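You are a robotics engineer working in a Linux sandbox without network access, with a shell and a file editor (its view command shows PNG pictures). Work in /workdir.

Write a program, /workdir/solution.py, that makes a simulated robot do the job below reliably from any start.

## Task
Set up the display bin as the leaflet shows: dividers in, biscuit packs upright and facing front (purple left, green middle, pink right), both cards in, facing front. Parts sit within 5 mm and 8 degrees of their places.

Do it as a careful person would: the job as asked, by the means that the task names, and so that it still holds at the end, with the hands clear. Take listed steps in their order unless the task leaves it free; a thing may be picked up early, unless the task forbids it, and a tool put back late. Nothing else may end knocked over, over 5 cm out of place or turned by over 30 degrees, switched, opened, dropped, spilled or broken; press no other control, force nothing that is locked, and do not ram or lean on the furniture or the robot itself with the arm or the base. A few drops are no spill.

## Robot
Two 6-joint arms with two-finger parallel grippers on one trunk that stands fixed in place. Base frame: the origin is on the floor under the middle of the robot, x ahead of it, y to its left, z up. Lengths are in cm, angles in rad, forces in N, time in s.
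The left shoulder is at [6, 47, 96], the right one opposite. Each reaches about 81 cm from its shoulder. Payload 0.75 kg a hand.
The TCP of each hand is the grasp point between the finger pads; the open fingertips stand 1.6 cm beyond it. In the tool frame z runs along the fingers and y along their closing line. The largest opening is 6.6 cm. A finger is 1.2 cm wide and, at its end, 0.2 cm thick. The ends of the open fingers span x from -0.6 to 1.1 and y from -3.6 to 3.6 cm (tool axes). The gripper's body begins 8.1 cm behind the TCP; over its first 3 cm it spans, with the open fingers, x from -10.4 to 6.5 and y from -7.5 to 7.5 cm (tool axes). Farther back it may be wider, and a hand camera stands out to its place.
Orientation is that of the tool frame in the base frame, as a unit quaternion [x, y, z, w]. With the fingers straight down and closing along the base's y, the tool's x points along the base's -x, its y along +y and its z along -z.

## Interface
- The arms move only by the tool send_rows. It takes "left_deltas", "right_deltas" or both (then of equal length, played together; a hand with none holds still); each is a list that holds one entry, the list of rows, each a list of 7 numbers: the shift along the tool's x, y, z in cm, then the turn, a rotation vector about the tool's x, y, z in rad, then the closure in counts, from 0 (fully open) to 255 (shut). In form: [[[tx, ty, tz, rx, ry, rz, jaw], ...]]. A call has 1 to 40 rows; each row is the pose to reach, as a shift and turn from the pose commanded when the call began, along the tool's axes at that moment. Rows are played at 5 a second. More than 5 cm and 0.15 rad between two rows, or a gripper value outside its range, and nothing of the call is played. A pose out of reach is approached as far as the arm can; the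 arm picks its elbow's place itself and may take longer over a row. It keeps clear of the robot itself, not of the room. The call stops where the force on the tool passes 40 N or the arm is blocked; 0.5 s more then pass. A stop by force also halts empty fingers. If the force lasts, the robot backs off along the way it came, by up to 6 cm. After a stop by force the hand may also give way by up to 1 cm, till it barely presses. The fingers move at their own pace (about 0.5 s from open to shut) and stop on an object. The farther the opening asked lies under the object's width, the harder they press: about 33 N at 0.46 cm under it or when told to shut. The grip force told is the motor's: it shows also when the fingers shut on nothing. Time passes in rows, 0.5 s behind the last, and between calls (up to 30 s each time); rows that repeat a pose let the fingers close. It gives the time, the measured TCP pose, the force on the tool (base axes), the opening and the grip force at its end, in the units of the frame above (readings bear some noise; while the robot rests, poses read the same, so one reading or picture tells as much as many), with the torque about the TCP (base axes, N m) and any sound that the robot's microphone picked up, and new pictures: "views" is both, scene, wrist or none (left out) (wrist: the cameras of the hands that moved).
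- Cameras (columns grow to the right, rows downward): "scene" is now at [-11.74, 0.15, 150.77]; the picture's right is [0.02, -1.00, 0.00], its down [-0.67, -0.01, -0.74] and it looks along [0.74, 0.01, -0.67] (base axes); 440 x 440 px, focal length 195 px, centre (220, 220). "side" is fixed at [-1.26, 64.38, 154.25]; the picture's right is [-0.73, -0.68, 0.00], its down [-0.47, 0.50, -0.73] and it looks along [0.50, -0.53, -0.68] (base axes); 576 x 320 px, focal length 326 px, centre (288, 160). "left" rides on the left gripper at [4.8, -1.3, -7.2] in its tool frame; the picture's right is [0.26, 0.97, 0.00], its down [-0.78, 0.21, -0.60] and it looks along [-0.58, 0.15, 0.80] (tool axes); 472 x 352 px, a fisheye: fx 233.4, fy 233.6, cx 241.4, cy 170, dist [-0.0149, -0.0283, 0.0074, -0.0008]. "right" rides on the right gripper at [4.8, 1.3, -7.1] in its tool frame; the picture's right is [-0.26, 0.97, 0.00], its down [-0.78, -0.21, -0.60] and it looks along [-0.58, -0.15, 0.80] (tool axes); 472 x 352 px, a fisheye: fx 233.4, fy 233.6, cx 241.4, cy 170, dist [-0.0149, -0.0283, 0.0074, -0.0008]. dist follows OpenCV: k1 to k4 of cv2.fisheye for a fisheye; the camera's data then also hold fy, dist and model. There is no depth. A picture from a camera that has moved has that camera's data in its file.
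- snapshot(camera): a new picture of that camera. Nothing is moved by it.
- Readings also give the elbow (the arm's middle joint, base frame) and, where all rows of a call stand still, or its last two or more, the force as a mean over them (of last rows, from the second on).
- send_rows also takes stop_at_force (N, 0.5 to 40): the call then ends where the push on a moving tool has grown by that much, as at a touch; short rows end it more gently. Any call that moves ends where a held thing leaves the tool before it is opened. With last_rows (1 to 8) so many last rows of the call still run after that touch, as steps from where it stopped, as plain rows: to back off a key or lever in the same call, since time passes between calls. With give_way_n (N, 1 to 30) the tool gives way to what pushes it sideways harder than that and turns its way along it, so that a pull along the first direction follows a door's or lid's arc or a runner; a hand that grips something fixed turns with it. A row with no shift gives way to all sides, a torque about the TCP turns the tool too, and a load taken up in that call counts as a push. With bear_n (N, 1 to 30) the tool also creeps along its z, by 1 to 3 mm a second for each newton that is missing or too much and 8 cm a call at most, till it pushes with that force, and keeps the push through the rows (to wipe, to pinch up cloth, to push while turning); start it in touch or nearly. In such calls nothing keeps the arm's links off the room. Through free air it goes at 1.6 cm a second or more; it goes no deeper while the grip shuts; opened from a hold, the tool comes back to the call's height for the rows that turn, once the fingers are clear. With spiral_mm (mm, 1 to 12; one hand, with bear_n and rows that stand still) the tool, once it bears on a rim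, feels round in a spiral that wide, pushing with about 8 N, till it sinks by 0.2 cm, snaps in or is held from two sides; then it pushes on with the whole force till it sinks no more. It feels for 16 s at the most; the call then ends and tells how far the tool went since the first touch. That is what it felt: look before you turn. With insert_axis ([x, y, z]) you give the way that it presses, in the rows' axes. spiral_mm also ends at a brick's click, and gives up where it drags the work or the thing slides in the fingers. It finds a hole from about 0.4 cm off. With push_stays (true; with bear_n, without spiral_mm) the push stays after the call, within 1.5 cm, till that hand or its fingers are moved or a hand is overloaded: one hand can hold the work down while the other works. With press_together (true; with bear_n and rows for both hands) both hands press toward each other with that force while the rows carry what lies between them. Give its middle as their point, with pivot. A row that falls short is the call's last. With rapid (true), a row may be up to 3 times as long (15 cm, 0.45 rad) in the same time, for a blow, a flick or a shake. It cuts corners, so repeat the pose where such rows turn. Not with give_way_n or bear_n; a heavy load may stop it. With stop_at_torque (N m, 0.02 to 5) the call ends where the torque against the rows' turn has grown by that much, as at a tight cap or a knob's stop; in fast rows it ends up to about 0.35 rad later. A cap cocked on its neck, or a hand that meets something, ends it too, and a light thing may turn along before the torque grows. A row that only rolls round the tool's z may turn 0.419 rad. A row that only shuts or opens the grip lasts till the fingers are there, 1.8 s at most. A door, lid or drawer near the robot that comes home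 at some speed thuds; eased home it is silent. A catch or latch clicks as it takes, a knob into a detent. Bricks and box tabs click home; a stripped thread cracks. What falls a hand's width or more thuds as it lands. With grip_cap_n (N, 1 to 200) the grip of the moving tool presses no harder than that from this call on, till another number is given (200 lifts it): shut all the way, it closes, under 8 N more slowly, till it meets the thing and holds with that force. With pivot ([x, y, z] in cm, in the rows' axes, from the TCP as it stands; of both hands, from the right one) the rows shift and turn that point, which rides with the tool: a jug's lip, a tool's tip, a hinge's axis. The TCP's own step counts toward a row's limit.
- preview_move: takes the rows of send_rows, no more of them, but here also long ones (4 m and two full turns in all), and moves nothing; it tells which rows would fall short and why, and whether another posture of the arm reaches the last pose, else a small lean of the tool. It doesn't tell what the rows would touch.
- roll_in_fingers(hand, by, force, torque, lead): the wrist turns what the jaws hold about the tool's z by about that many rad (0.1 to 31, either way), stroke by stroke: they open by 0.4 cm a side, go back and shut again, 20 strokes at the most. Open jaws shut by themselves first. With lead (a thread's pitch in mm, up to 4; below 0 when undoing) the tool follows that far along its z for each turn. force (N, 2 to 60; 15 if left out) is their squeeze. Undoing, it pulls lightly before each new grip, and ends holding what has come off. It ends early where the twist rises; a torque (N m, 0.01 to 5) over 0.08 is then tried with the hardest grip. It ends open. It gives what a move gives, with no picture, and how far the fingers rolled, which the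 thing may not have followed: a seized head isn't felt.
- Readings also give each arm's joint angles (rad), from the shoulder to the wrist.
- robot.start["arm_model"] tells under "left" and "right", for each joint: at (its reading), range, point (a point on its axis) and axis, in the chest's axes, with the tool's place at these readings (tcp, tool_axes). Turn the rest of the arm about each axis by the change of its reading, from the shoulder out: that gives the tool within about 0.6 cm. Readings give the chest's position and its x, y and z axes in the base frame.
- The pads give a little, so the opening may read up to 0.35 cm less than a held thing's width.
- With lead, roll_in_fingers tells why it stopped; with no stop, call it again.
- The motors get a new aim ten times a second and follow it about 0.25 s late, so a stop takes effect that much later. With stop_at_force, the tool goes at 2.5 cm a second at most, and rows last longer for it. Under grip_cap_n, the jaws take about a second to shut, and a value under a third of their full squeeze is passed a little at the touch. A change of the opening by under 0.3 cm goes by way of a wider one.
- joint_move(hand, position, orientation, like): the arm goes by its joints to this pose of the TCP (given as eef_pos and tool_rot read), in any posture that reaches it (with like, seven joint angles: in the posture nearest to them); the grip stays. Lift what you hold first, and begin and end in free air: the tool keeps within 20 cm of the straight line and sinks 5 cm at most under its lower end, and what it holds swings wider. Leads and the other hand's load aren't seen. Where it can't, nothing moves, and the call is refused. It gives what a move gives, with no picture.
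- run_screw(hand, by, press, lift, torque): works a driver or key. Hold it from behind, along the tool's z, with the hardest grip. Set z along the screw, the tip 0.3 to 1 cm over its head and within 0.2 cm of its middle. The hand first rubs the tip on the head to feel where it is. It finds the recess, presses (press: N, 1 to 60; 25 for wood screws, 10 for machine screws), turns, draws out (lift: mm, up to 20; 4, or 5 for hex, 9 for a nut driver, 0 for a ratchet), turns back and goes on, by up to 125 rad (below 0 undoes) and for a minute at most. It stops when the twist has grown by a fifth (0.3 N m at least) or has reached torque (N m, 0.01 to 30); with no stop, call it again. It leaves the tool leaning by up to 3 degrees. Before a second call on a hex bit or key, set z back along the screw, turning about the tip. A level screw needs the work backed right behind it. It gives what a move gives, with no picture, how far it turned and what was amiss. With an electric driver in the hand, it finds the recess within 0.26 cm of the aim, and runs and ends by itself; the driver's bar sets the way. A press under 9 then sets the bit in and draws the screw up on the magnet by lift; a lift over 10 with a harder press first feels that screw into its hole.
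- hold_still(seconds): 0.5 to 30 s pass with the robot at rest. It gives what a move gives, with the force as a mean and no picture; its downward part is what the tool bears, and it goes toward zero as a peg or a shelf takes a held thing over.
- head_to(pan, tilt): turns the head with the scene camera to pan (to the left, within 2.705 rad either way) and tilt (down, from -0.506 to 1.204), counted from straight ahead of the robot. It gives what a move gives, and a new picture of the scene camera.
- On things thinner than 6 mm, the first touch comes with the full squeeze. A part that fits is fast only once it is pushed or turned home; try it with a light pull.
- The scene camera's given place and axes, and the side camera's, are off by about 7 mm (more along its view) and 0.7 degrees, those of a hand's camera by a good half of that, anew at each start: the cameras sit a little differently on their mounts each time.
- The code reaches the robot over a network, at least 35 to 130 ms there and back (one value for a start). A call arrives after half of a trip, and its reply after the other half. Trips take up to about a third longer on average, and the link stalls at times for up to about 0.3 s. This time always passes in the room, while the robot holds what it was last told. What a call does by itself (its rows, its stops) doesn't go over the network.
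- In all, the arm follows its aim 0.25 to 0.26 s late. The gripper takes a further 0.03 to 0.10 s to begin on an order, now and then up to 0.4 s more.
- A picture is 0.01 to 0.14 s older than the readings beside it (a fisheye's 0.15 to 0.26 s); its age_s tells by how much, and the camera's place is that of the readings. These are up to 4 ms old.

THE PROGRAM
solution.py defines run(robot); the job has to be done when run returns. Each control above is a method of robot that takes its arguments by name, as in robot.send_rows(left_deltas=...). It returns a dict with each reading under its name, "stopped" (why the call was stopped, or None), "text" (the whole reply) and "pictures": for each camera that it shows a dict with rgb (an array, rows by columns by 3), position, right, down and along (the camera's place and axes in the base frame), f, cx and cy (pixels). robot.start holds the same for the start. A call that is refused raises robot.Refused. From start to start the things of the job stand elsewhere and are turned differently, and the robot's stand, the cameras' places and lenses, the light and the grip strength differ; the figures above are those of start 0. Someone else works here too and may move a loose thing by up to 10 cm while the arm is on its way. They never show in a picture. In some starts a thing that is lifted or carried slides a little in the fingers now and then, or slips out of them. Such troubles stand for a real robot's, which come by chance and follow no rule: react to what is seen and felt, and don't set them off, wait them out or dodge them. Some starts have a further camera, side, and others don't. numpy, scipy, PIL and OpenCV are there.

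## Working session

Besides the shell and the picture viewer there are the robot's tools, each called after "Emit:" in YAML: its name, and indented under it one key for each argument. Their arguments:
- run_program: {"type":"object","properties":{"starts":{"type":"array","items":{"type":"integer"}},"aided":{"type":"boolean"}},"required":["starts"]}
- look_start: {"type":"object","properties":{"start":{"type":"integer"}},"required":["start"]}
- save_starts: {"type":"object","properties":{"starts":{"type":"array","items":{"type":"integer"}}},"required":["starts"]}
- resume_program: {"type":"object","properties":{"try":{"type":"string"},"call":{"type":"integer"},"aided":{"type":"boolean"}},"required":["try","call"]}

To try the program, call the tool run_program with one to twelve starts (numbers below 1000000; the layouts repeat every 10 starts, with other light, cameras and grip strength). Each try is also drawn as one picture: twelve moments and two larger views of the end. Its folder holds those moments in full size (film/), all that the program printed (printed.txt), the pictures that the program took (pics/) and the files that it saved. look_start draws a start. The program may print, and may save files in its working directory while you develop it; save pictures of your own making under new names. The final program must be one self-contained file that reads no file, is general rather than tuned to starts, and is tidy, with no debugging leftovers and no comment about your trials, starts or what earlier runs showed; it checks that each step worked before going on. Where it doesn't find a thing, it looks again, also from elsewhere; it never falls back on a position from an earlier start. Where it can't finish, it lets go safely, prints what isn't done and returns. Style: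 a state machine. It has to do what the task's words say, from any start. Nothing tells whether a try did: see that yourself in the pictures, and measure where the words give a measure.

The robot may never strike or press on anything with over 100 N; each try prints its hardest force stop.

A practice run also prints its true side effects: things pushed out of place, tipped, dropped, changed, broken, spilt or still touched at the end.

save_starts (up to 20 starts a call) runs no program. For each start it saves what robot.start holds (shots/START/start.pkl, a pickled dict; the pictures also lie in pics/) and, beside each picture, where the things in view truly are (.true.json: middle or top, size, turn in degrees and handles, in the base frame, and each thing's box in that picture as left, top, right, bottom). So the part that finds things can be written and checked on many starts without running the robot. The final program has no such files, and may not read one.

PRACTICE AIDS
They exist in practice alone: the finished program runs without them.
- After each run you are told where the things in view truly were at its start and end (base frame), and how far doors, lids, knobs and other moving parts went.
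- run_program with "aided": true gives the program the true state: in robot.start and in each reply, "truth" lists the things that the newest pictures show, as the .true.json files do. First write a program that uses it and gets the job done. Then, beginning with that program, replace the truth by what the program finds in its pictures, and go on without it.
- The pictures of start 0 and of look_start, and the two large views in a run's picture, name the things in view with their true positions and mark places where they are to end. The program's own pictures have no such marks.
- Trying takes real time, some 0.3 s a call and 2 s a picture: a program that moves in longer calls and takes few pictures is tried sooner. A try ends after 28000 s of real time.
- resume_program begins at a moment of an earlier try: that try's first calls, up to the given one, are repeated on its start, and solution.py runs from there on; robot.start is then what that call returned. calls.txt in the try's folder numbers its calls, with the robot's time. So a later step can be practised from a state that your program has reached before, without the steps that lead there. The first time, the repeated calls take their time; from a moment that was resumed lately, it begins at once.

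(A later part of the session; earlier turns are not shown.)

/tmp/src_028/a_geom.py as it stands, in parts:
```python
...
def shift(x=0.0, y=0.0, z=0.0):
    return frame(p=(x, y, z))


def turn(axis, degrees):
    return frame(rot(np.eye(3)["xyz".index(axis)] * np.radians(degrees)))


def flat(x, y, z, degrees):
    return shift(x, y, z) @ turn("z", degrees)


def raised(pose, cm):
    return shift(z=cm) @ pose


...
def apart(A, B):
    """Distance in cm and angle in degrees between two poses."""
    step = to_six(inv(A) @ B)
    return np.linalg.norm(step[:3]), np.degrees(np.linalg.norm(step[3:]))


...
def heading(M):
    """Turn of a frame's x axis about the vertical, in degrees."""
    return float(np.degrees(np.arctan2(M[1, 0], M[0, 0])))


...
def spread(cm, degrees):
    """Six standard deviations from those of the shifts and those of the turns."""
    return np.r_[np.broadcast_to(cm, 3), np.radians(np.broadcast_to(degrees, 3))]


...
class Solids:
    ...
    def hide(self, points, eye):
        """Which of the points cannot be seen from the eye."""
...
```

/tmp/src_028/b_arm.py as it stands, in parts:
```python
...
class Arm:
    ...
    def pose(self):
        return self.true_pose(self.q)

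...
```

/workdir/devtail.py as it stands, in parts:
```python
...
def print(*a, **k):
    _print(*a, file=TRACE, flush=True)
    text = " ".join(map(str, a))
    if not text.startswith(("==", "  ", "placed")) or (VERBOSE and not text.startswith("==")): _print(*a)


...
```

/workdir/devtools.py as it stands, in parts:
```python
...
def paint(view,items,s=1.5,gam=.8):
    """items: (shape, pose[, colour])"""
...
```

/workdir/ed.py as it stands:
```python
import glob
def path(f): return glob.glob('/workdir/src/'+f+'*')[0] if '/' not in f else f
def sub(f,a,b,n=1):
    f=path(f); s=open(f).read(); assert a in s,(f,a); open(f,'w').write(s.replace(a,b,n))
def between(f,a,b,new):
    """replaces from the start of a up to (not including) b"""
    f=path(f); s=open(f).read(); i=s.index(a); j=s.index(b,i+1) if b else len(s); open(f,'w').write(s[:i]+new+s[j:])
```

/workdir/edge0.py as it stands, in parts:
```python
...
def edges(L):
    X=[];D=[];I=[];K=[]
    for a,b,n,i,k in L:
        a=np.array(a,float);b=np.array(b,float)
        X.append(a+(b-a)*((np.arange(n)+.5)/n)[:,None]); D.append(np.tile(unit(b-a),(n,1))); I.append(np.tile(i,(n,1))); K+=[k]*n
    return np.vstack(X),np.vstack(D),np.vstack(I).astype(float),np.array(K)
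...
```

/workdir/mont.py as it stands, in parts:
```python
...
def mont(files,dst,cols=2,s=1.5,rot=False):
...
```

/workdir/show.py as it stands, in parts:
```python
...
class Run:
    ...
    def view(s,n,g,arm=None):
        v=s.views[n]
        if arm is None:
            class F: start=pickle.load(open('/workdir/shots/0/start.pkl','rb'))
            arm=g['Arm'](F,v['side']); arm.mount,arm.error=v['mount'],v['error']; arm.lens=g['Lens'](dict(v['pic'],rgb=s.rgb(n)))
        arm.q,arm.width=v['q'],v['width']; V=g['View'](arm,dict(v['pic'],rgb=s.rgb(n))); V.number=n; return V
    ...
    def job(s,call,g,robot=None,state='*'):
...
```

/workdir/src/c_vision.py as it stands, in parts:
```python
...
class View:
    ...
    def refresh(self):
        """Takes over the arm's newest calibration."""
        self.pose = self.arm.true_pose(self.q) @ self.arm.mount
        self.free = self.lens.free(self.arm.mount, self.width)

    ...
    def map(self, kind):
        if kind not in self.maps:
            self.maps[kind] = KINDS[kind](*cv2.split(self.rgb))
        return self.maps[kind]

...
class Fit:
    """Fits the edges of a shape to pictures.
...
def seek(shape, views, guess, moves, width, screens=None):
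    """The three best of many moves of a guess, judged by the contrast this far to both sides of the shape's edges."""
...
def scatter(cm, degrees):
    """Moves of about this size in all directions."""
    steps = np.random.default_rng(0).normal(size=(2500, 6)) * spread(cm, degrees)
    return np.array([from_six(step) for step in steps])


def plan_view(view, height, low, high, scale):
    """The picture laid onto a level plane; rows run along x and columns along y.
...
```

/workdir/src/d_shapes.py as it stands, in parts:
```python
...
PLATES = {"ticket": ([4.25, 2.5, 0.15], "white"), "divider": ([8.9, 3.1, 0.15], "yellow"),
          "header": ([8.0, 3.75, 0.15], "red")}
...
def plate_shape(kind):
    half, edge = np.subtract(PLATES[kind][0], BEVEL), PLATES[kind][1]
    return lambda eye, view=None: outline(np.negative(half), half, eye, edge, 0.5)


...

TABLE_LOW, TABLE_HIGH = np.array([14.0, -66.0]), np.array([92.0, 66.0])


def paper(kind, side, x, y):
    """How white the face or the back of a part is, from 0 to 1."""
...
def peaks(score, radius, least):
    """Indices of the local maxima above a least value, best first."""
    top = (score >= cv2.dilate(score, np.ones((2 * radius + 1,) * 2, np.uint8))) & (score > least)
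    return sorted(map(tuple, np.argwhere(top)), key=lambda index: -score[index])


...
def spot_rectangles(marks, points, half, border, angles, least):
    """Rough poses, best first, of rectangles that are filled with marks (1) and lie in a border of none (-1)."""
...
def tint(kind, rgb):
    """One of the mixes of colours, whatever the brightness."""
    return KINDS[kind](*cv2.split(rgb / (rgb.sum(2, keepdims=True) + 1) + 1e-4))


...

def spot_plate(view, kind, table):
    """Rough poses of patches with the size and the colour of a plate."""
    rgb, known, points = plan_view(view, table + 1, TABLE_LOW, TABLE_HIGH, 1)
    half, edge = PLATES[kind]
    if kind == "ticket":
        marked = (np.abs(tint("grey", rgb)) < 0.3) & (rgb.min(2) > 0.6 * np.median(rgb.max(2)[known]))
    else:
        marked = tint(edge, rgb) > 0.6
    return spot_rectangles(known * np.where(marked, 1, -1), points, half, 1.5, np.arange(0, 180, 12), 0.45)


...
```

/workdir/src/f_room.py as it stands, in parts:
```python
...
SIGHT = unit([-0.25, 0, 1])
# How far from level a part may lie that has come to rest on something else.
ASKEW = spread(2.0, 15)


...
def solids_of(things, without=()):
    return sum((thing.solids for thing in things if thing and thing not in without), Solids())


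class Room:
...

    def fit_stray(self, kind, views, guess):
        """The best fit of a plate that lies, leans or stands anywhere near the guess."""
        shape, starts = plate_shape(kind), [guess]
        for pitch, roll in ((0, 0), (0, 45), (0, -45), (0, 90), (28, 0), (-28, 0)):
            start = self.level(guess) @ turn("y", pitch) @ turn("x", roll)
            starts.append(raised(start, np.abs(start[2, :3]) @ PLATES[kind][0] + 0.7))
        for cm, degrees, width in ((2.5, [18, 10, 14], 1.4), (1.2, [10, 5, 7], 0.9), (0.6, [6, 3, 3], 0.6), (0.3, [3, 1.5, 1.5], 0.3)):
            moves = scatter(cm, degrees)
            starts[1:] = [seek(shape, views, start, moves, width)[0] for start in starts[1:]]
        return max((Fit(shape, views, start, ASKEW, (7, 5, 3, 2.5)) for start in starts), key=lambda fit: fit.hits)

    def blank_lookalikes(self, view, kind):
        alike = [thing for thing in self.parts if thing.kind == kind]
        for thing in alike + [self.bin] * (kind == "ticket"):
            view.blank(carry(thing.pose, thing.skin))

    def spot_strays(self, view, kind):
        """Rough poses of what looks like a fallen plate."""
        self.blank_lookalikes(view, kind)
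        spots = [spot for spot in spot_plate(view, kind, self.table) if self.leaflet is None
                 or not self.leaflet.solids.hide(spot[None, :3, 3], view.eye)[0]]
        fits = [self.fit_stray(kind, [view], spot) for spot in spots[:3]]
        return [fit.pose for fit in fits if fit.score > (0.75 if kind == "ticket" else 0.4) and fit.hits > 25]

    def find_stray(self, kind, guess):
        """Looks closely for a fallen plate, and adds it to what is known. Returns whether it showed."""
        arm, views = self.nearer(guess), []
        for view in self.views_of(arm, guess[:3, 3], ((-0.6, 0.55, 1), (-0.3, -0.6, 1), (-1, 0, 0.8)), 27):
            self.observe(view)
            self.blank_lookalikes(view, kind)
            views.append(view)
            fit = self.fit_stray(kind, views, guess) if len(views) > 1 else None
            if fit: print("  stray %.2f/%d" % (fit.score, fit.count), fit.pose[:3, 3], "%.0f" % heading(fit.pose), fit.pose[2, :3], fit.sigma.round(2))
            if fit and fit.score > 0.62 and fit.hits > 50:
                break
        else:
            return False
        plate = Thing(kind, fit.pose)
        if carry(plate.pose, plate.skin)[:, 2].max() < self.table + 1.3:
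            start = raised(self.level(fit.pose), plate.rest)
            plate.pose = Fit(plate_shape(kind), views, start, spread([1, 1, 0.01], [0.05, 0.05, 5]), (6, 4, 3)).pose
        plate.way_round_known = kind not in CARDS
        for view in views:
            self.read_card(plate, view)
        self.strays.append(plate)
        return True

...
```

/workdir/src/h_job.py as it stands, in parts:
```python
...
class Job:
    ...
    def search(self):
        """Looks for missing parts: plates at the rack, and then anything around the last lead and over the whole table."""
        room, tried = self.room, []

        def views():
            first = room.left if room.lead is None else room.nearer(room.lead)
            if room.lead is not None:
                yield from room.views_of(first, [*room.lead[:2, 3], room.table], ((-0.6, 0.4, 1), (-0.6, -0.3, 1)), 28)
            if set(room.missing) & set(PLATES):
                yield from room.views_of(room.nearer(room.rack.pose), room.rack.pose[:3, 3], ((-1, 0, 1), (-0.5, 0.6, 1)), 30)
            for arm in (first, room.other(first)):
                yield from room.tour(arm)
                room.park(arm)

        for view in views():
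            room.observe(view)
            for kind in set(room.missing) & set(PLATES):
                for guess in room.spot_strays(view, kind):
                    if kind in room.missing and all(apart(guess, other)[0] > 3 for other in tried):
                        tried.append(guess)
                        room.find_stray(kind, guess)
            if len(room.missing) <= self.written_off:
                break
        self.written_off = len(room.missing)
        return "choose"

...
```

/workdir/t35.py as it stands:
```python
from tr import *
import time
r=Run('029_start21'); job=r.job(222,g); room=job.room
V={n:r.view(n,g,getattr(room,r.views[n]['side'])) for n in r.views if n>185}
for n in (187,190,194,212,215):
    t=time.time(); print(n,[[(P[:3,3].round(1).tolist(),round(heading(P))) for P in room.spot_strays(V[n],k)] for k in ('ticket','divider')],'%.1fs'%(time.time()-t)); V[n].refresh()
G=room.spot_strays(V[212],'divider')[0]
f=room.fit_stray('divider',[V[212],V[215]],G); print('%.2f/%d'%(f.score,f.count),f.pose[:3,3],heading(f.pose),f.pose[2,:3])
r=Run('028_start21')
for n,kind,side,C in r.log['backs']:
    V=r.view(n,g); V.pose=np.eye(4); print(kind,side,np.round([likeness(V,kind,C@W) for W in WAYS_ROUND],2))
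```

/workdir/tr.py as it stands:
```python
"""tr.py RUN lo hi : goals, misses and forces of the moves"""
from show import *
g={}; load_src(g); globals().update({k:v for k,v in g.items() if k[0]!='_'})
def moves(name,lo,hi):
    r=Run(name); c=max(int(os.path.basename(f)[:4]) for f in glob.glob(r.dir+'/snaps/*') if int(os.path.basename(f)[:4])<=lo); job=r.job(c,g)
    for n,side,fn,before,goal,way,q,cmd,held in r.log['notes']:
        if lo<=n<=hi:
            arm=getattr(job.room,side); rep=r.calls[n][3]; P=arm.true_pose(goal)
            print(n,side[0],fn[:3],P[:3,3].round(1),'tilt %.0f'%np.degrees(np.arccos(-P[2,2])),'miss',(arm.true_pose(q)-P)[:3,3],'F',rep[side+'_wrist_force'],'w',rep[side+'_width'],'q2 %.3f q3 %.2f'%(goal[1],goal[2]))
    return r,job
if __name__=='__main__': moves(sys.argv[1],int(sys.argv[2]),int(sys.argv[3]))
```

```bash
cd /workdir; python - <<'E'
from ed import *
sub('d','''    if kind == "ticket":
        marked = (np.abs(tint("grey", rgb)) < 0.3) & (rgb.min(2) > 0.6 * np.median(rgb.max(2)[known]))
    else:
        marked = tint(edge, rgb) > 0.6
    return spot_rectangles(known * np.where(marked, 1, -1), points, half, 1.5, np.arange(0, 180, 12), 0.45)
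''','''    marked, least = tint(edge, rgb) > 0.6, 0.15
    if kind == "ticket":
        marked, least = (np.abs(tint("grey", rgb)) < 0.3) & (rgb.min(2) > 0.6 * np.percentile(rgb.max(2) * known, 90)), 0.35
    return spot_rectangles(known * np.where(marked, 1, -0.7), points, half, 1.5, np.arange(0, 180, 12), least)
''')
between('f','    def fit_stray(self','    def blank_lookalikes','''    def fit_stray(self, kind, views, guesses):
        """The best fit of a plate that lies, leans or stands about where, from the first view, one of the guesses seems to be."""
        shape, eye, starts = plate_shape(kind), views[0].eye, []
        for guess, (pitch, roll) in itertools.product(guesses, ((0, 0), (0, 45), (0, -45), (0, 90), (28, 0), (-28, 0))):
            slant, line = turn("z", heading(guess)) @ turn("y", pitch) @ turn("x", roll), guess[:3, 3] - eye
            height = self.table + np.abs(slant[2, :3]) @ PLATES[kind][0] + 0.7
            starts.append(shift(*eye + line * (height - eye[2]) / line[2]) @ slant)
        for cm, degrees, width in ((2.5, [18, 10, 14], 1.4), (1.2, [10, 5, 7], 0.9), (0.6, [6, 3, 3], 0.6), (0.3, [3, 1.5, 1.5], 0.3)):
            moves = scatter(cm, degrees)
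            starts = [seek(shape, views, start, moves, width)[0] for start in starts]
        return max((Fit(shape, views, start, ASKEW, (7, 5, 3, 2.5)) for start in guesses + starts), key=lambda fit: fit.hits)

''')
sub('f','''        fits = [self.fit_stray(kind, [view], spot) for spot in spots[:3]]
''','''        fits = [self.fit_stray(kind, [view], [spot]) for spot in spots[:3]]
''')
sub('f','''            fit = self.fit_stray(kind, views, guess) if len(views) > 1 else None
''','''            spots = [spot for spot in spot_plate(views[0], kind, self.table) if apart(spot, guess)[0] < 10]
            fit = self.fit_stray(kind, views, [guess] + spots[:1]) if len(views) > 1 else None
''')
sub('/workdir/t35.py',"[V[212],V[215]],G)","[V[212],V[215]],[G]+spot_plate(V[212],'divider',room.table)[:1])")
E
python t35.py
```

```text
187 [[([31.9, -22.9, 76.4], -174), ([26.2, -22.4, 74.9], 90), ([26.2, -22.4, 74.9], 90)], [([19.8, -28.9, 79.1], 95), ([32.7, -42.1, 79.0], 147), ([21.7, -6.7, 74.8], 89)]] 3.5s
190 [[([26.2, -21.8, 75.1], 91), ([36.0, -44.3, 75.6], 130), ([46.0, -35.5, 74.4], 100)], [([32.3, -38.3, 79.2], 118), ([39.5, -9.9, 77.0], 0)]] 3.0s
194 [[([26.6, -22.2, 74.7], 90)], [([20.2, -7.3, 84.6], 120), ([25.7, -17.1, 75.0], 91)]] 2.3s
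212 [[([29.0, 22.1, 75.5], 80), ([27.0, -20.8, 74.2], -11)], [([23.5, 9.0, 72.5], 81), ([24.3, 9.3, 71.2], 83), ([20.4, 5.0, 77.6], 62)]] 2.9s
215 [[([25.7, -20.5, 75.5], 92), ([34.2, -25.3, 73.2], 148), ([23.2, 1.7, 81.2], 7)], [([24.8, -2.6, 76.3], 7)]] 1.9s
0.44/164 [19.93  2.77 78.73] 73.04513542496113 [-0.48  0.69  0.54]
purple 1 [ 0.43 -0.08  0.01  0.21]
purple -1 [0.39 0.06 0.2  0.22]
purple -1 [0.32 0.01 0.21 0.25]
green 1 [ 0.46 -0.07 -0.    0.19]
green -1 [0.32 0.04 0.21 0.22]
green -1 [0.3  0.01 0.21 0.22]
pink 1 [ 0.23  0.   -0.01  0.18]
pink -1 [0.29 0.02 0.28 0.22]
pink -1 [ 0.26 -0.01  0.28  0.23]
ticket 1 [ 0.83 -0.19  0.    0.  ]
ticket -1 [ 0.    0.    0.21 -0.13]
ticket -1 [ 0.    0.    0.22 -0.14]
divider 1 [0. 0. 0. 0.]
divider -1 [0. 0. 0. 0.]
divider -1 [0. 0. 0. 0.]
header 1 [0.64 0.06 0.   0.  ]
header -1 [0.   0.   0.18 0.03]
header -1 [0.   0.   0.19 0.  ]
```

```bash
cd /workdir; cat > t36.py <<'E'
from tr import *
r=Run('029_start21'); job=r.job(222,g); room=job.room
V={n:r.view(n,g,getattr(room,r.views[n]['side'])) for n in (212,215)}
T=shift(23.9,.3,79.1)@turn('z',3)@turn('y',34)
f=Fit(plate_shape('divider'),list(V.values()),T,ASKEW,(9,7,5,3,2.5)); print(f.score,f.count,f.pose[:3,3],heading(f.pose),f.pose[2,:3])
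ims=[]
for n,v in V.items():
    ims.append(paint(v,[(plate_shape('divider'),f.pose)],1)[::-1,::-1]); ims.append(np.dstack([np.clip(v.map('yellow')*100+100,0,255).astype(np.uint8)]*3)[::-1,::-1])
    print([(P[:3,3].round(1).tolist(),round(heading(P))) for P in spot_plate(v,'divider',room.table)], v.eye)
mont(ims,'v/a.png',2,1)
E
python t36.py
```

```text
0.9890710382513661 183 [23.93  0.03 79.37] 5.687384621502015 [-0.55  0.04  0.83]
[([21.0, 4.0, 75.0], 84), ([21.0, 5.0, 75.0], 84), ([21.0, 6.0, 75.0], 84), ([21.0, 7.0, 75.0], 84), ([21.0, 8.0, 75.0], 84), ([21.0, 9.0, 75.0], 84), ([22.0, 4.0, 75.0], 84), ([22.0, 5.0, 75.0], 84), ([22.0, 6.0, 75.0], 84), ([22.0, 7.0, 75.0], 84), ([22.0, 8.0, 75.0], 84), ([22.0, 9.0, 75.0], 84), ([23.0, 3.0, 75.0], 84), ([23.0, 4.0, 75.0], 84), ([23.0, 5.0, 75.0], 84), ([23.0, 6.0, 75.0], 84), ([23.0, 7.0, 75.0], 84), ([23.0, 8.0, 75.0], 84), ([23.0, 9.0, 75.0], 84), ([24.0, 3.0, 75.0], 84), ([24.0, 4.0, 75.0], 84), ([24.0, 5.0, 75.0], 84), ([24.0, 6.0, 75.0], 84), ([24.0, 7.0, 75.0], 84), ([24.0, 8.0, 75.0], 84), ([24.0, 9.0, 75.0], 84), ([24.0, 10.0, 75.0], 96), ([35.0, 17.0, 75.0], 72), ([35.0, -16.0, 75.0], 108)] [10.93 -8.18 94.09]
[([24.0, -5.0, 75.0], 48), ([42.0, -7.0, 75.0], 132)] [14.45 10.58 95.2 ]
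```

```bash
cd /workdir; python - <<'E'
from ed import *
between('f','    def fit_stray(self','    def blank_lookalikes','''    def fit_stray(self, kind, views, guess):
        """The best fit of a plate that lies, leans or stands about where it is guessed."""
        shape, eye = plate_shape(kind), views[0].eye
        spot = next((spot for spot in spot_plate(views[0], kind, self.table) if apart(spot, guess)[0] < 10), guess)
        line, starts = spot[:3, 3] - eye, []
        for yaw, (pitch, roll) in itertools.product((0, 45, 90, 135), ((0, 0), (0, 45), (0, -45), (0, 90), (28, 0), (-28, 0))):
            slant = turn("z", heading(spot) + yaw) @ turn("y", pitch) @ turn("x", roll)
            height = self.table + np.abs(slant[2, :3]) @ PLATES[kind][0] + 0.7
            starts.append(shift(*eye + line * (height - eye[2]) / line[2]) @ slant)
        for moves, width in ((scatter(2.2, [18, 10, 16]), 1.4), (scatter(0.9, [9, 4, 6]), 0.7)):
            starts = [seek(shape, views, start, moves, width)[0] for start in starts]
        return max((Fit(shape, views, start, ASKEW, (10, 7, 5, 3, 2.5)) for start in [guess, *starts]), key=lambda fit: fit.hits)

''')
between('f','''        fits = [self.fit_stray(kind, [view], [spot])''','''    def find_stray''','''        if kind == "ticket":
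            spots = [spot for spot in spots if Fit(plate_shape(kind), [view], spot, ASKEW, (12, 8, 5, 3)).score > 0.7]
        return spots[:3]

''')
sub('f','''            spots = [spot for spot in spot_plate(views[0], kind, self.table) if apart(spot, guess)[0] < 10]
            fit = self.fit_stray(kind, views, [guess] + spots[:1]) if len(views) > 1 else None
''','''            fit = self.fit_stray(kind, views, guess) if len(views) > 1 else None
''')
sub('d','tint(edge, rgb) > 0.6, 0.15','tint(edge, rgb) > 0.6, 0.28')
sub('d','''    return sorted(map(tuple, np.argwhere(top)), key=lambda index: -score[index])
''','''    found = []
    for index in sorted(map(tuple, np.argwhere(top)), key=lambda index: -score[index]):
        if all(np.abs(np.subtract(index, other)).max() > radius for other in found):
            found.append(index)
    return found
''')
sub('h','all(apart(guess, other)[0] > 3 for other in tried)','all(apart(guess, other)[0] > 5 for other in tried)')
E
cat > t35.py <<'E'
from tr import *
import time
r=Run('029_start21'); job=r.job(222,g); room=job.room
V={n:r.view(n,g,getattr(room,r.views[n]['side'])) for n in r.views if n>185}
def sp(v): 
    o=[]
    for k in PLATES: v.refresh(); o.append([(*P[:2,3].round(0).astype(int).tolist(),round(heading(P))) for P in room.spot_strays(v,k)])
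    v.refresh(); return o
for n in (187,190,194,212,215): print(n,sp(V[n]))
for a,b in ((212,215),(215,212)):
    G=room.spot_strays(V[a],'divider')[0]; t=time.time()
    f=room.fit_stray('divider',[V[a],V[b]],G); print('%.2f/%d'%(f.score,f.count),f.pose[:3,3],heading(f.pose),f.pose[2,:3],'%.1fs'%(time.time()-t))
r=Run('028_start21'); job=r.job(419,g); room=job.room
for n in r.views:
    if n>365: print(n,sp(r.view(n,g,getattr(room,r.views[n]['side']))))
E
python t35.py
```

```text
187 [[(26, -23, 96), (37, -45, 168)], [], []]
190 [[(26, -22, 96), (52, -7, 96), (54, -35, 0)], [], []]
194 [[], [], []]
212 [[(30, 23, 72)], [], []]
215 [[(26, -21, 84), (35, -23, 156)], [(24, -5, 48)], []]Traceback (most recent call last):
  File "/workdir/t35.py", line 11, in <module>
    G=room.spot_strays(V[a],'divider')[0]; t=time.time()
      ~~~~~~~~~~~~~~~~~~~~~~~~~~~~~~~~^^^
IndexError: list index out of range
```

```bash
cd /workdir; python - <<'E'
from ed import *
between('d','def spot_plate(view','# ---' if False else None,'''def spot_patches(view, edge, height):
    """Rough poses of the patches of a colour that are large enough for a plate, largest first."""
    rgb, known, points = plan_view(view, height, TABLE_LOW, TABLE_HIGH, 2)
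    marked = cv2.morphologyEx(((tint(edge, rgb) > 0.6) & known).astype(np.uint8), cv2.MORPH_OPEN, np.ones((3, 3)))
    _, labels, stats, _ = cv2.connectedComponentsWithStats(marked)
    spots = []
    for label in np.argsort(-stats[1:, cv2.CC_STAT_AREA])[:2] + 1:
        patch = points[labels == label]
        if len(patch) > 120:
            x, y = np.linalg.eigh(np.cov(patch[:, :2].T))[1][:, 0]
            spots.append(flat(*patch.mean(0), np.degrees(np.arctan(y / x)) + 90))
    return spots


def spot_rack(view, table):
    return [raised(spot, -5.5) @ turn("z", -90) for spot in spot_patches(view, "yellow", table + 5.5)]


def spot_plate(view, kind, table):
    """Rough poses of what looks like a fallen plate. Glare is white too, so the ticket has to show its edges."""
    half, edge = PLATES[kind]
    if edge != "white":
        return spot_patches(view, edge, table + 1)
    rgb, known, points = plan_view(view, table + 1, TABLE_LOW, TABLE_HIGH, 1)
    white = (np.abs(tint("grey", rgb)) < 0.3) & (rgb.min(2) > 0.6 * np.percentile(rgb.max(2) * known, 90))
    spots = spot_rectangles(known * np.where(white, 1, -0.7), points, half, 1.5, np.arange(0, 180, 12), 0.35)
    return [spot for spot in spots if Fit(plate_shape(kind), [view], spot, ASKEW, (12, 8, 5, 3)).score > 0.7][:3]


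''')
sub('f','''# How far from level a part may lie that has come to rest on something else.
ASKEW = spread(2.0, 15)
''','')
sub('d','''TABLE_LOW, TABLE_HIGH = np.array([14.0, -66.0]), np.array([92.0, 66.0])
''','''TABLE_LOW, TABLE_HIGH = np.array([14.0, -66.0]), np.array([92.0, 66.0])
# How far from level a part may lie that has come to rest on something else.
ASKEW = spread(2.0, 15)
''')
between('f','''        spots = [spot for spot in spot_plate(view, kind, self.table) if self.leaflet''','''    def find_stray''','''        behind = solids_of([self.leaflet])
        return [spot for spot in spot_plate(view, kind, self.table) if not behind.hide(spot[None, :3, 3], view.eye)[0]]

''')
E
python t35.py
```

```text
187 [[(26, -23, 96), (37, -45, 168)], [], []]
190 [[(26, -22, 96), (52, -7, 96), (54, -35, 0)], [], []]
194 [[], [], []]
212 [[(30, 23, 72)], [], []]
215 [[(26, -21, 84), (35, -23, 156)], [(24, -5, 51)], []]Traceback (most recent call last):
  File "/workdir/t35.py", line 11, in <module>
    G=room.spot_strays(V[a],'divider')[0]; t=time.time()
      ~~~~~~~~~~~~~~~~~~~~~~~~~~~~~~~~^^^
IndexError: list index out of range
```

```bash
cd /workdir; cat > t36.py <<'E'
from tr import *
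r=Run('029_start21'); job=r.job(222,g); room=job.room
v=r.view(212,g,room.right); print(spot_patches(v,'yellow',75), room.stock.keys(), [t.pose[:3,3] for t in room.stock.values()])
room.blank_lookalikes(v,'divider'); print(spot_patches(v,'yellow',75))
rgb,known,pts=plan_view(v,75,TABLE_LOW,TABLE_HIGH,2); t=tint('yellow',rgb); print(t[14,140],rgb[14,140])
mont([cv2.resize(x,None,fx=2,fy=2) for x in (np.clip(rgb*known[...,None],0,255).astype(np.uint8),np.dstack([np.clip(t*200,0,255).astype(np.uint8)]*3))],'v/a.png',2,1)
E
python t36.py
```

```text
[] dict_keys([2, 3]) [array([ 70.52, -34.03,  77.63]), array([ 73.5 , -35.06,  78.27])]
[]
-0.0043728226 [62.67 60.81 58.76]
```

View /workdir/v/a.png

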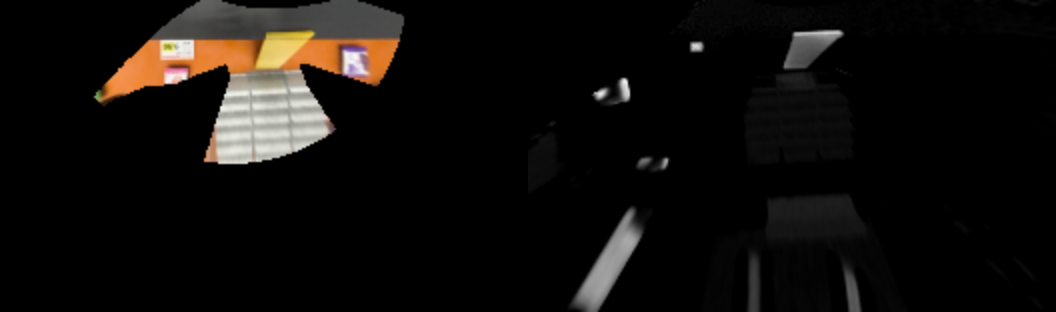

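```bash
cd /workdir; python - <<'E'
from ed import *
sub('d','''    marked = cv2.morphologyEx(((tint(edge, rgb) > 0.6) & known).astype(np.uint8), cv2.MORPH_OPEN, np.ones((3, 3)))
    _, labels, stats, _ = cv2.connectedComponentsWithStats(marked)
''','''    colour = tint(edge, rgb)
    marked = known & (colour > np.median(np.r_[0, colour[known]]).clip(0) + 0.35)
    _, labels, stats, _ = cv2.connectedComponentsWithStats(cv2.morphologyEx(marked.astype(np.uint8), cv2.MORPH_OPEN, np.ones((3, 3))))
''')
E
python t35.py; cat > t37.py <<'E'
from tr import *
for name in sys.argv[1:]:
    r=Run(name); print(name)
    for n in list(r.views)[8:34]:
        v=r.view(n,g); v.pose=r.views[n]['pose']; S=spot_rack(v,74.)
        if S: print('  ',n,v.arm.side[0],[(*P[:2,3].round(0).astype(int).tolist(),round(heading(P))) for P in S],end='')
    print()
E
ls runs | grep "start1$\|start67\|start70"; python t37.py 026_start1_ 026_start67 027_start21 2>&1 | tail
```

```text
187 [[(26, -23, 96), (37, -45, 168)], [], []]
190 [[(26, -22, 96), (52, -7, 96), (54, -35, 0)], [], []]
194 [[], [], []]
212 [[(30, 23, 72)], [(25, 4, 122)], []]
215 [[(26, -21, 84), (35, -23, 156)], [(24, -5, 50)], []]
0.99/183 [23.93  0.03 79.37] -174.30958504885788 [ 0.55 -0.04  0.83] 2.1s
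0.99/183 [23.93  0.03 79.37] 5.693969669252313 [-0.55  0.04  0.83] 2.1s
369 [[(65, 20, 60)], [], []]
372 [[], [], []]
375 [[(54, 34, 72)], [], [(17, 8, 91)]]
378 [[(28, -25, 0)], [(62, -7, 136)], [(17, 16, 89)]]
381 [[], [], [(44, -21, 51)]]
384 [[], [], [(17, 20, 90)]]
387 [[(40, 46, 108)], [], []]
390 [[], [(63, -7, 136)], []]
396 [[], [], []]
399 [[], [], [(46, -23, 51)]]
402 [[], [(63, -10, 150)], [(17, -12, 90), (49, -19, 106)]]
405 [[(27, -25, 0)], [(63, -8, 134)], []]
408 [[(28, -26, 0)], [(62, -9, 138)], [(45, -22, 50)]]
411 [[(27, -26, 0)], [], []]
414 [[], [], [(46, -24, 45)]]
417 [[], [(62, -8, 137)], []]
002_start1
010_start1
026_start1
026_start67
Traceback (most recent call last):
  File "/workdir/t37.py", line 3, in <module>
    r=Run(name); print(name)
  File "/workdir/show.py", line 7, in __init__
    s.dir=sorted(glob.glob(f'/workdir/runs/{name}*'))[0]; s.log=pickle.load(open(s.dir+'/log.pkl','rb')); s.files=None
          ~~~~~~~~~~~~~~~~~~~~~~~~~~~~~~~~~~~~~~~~~~~^^^
IndexError: list index out of range
```

```bash
cd /workdir; ls; wc -l src/*
```

```text
an1.py
an10.py
an2.py
an3.py
an4.py
an5.py
an6.py
an7.py
an8.py
an9.py
ba.py
ba2.py
ba3.pkl
ba3.py
base_explore.py
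build.py
cover.py
cover2.py
devtail.py
devtools.py
dv.py
ed.py
edge0.py
exp1.py
exp_a.py
exp_b.py
exp_c.py
exp_d.py
exp_e.py
exp_f.py
exp_g.py
exp_lib.py
exp_mess.py
fake.py
finger.pkl
fitfinger.py
hyst.pkl
layouts.pkl
mont.py
pics
plan.py
runs
shots
show.py
solution.py
src
start0
t1.py
t10.py
t11.py
t12.py
t13.py
t14.py
t15.py
t16.py
t17.py
t18.py
t19.py
t2.py
t20.py
t21.py
t22.py
t23.py
t24.py
t25.py
t26.py
t27.py
t28.py
t29.py
t3.py
t30.py
t31.py
t32.py
t33.py
t34.py
t35.py
t36.py
t37.py
t4.py
t5.py
t6.py
t7.py
t8.py
t9.py
tr.py
up.py
v
   149 src/a_geom.py
   254 src/b_arm.py
   255 src/c_vision.py
   364 src/d_shapes.py
   169 src/e_world.py
   439 src/f_room.py
   609 src/g_work.py
   396 src/h_job.py
  2635 total
```

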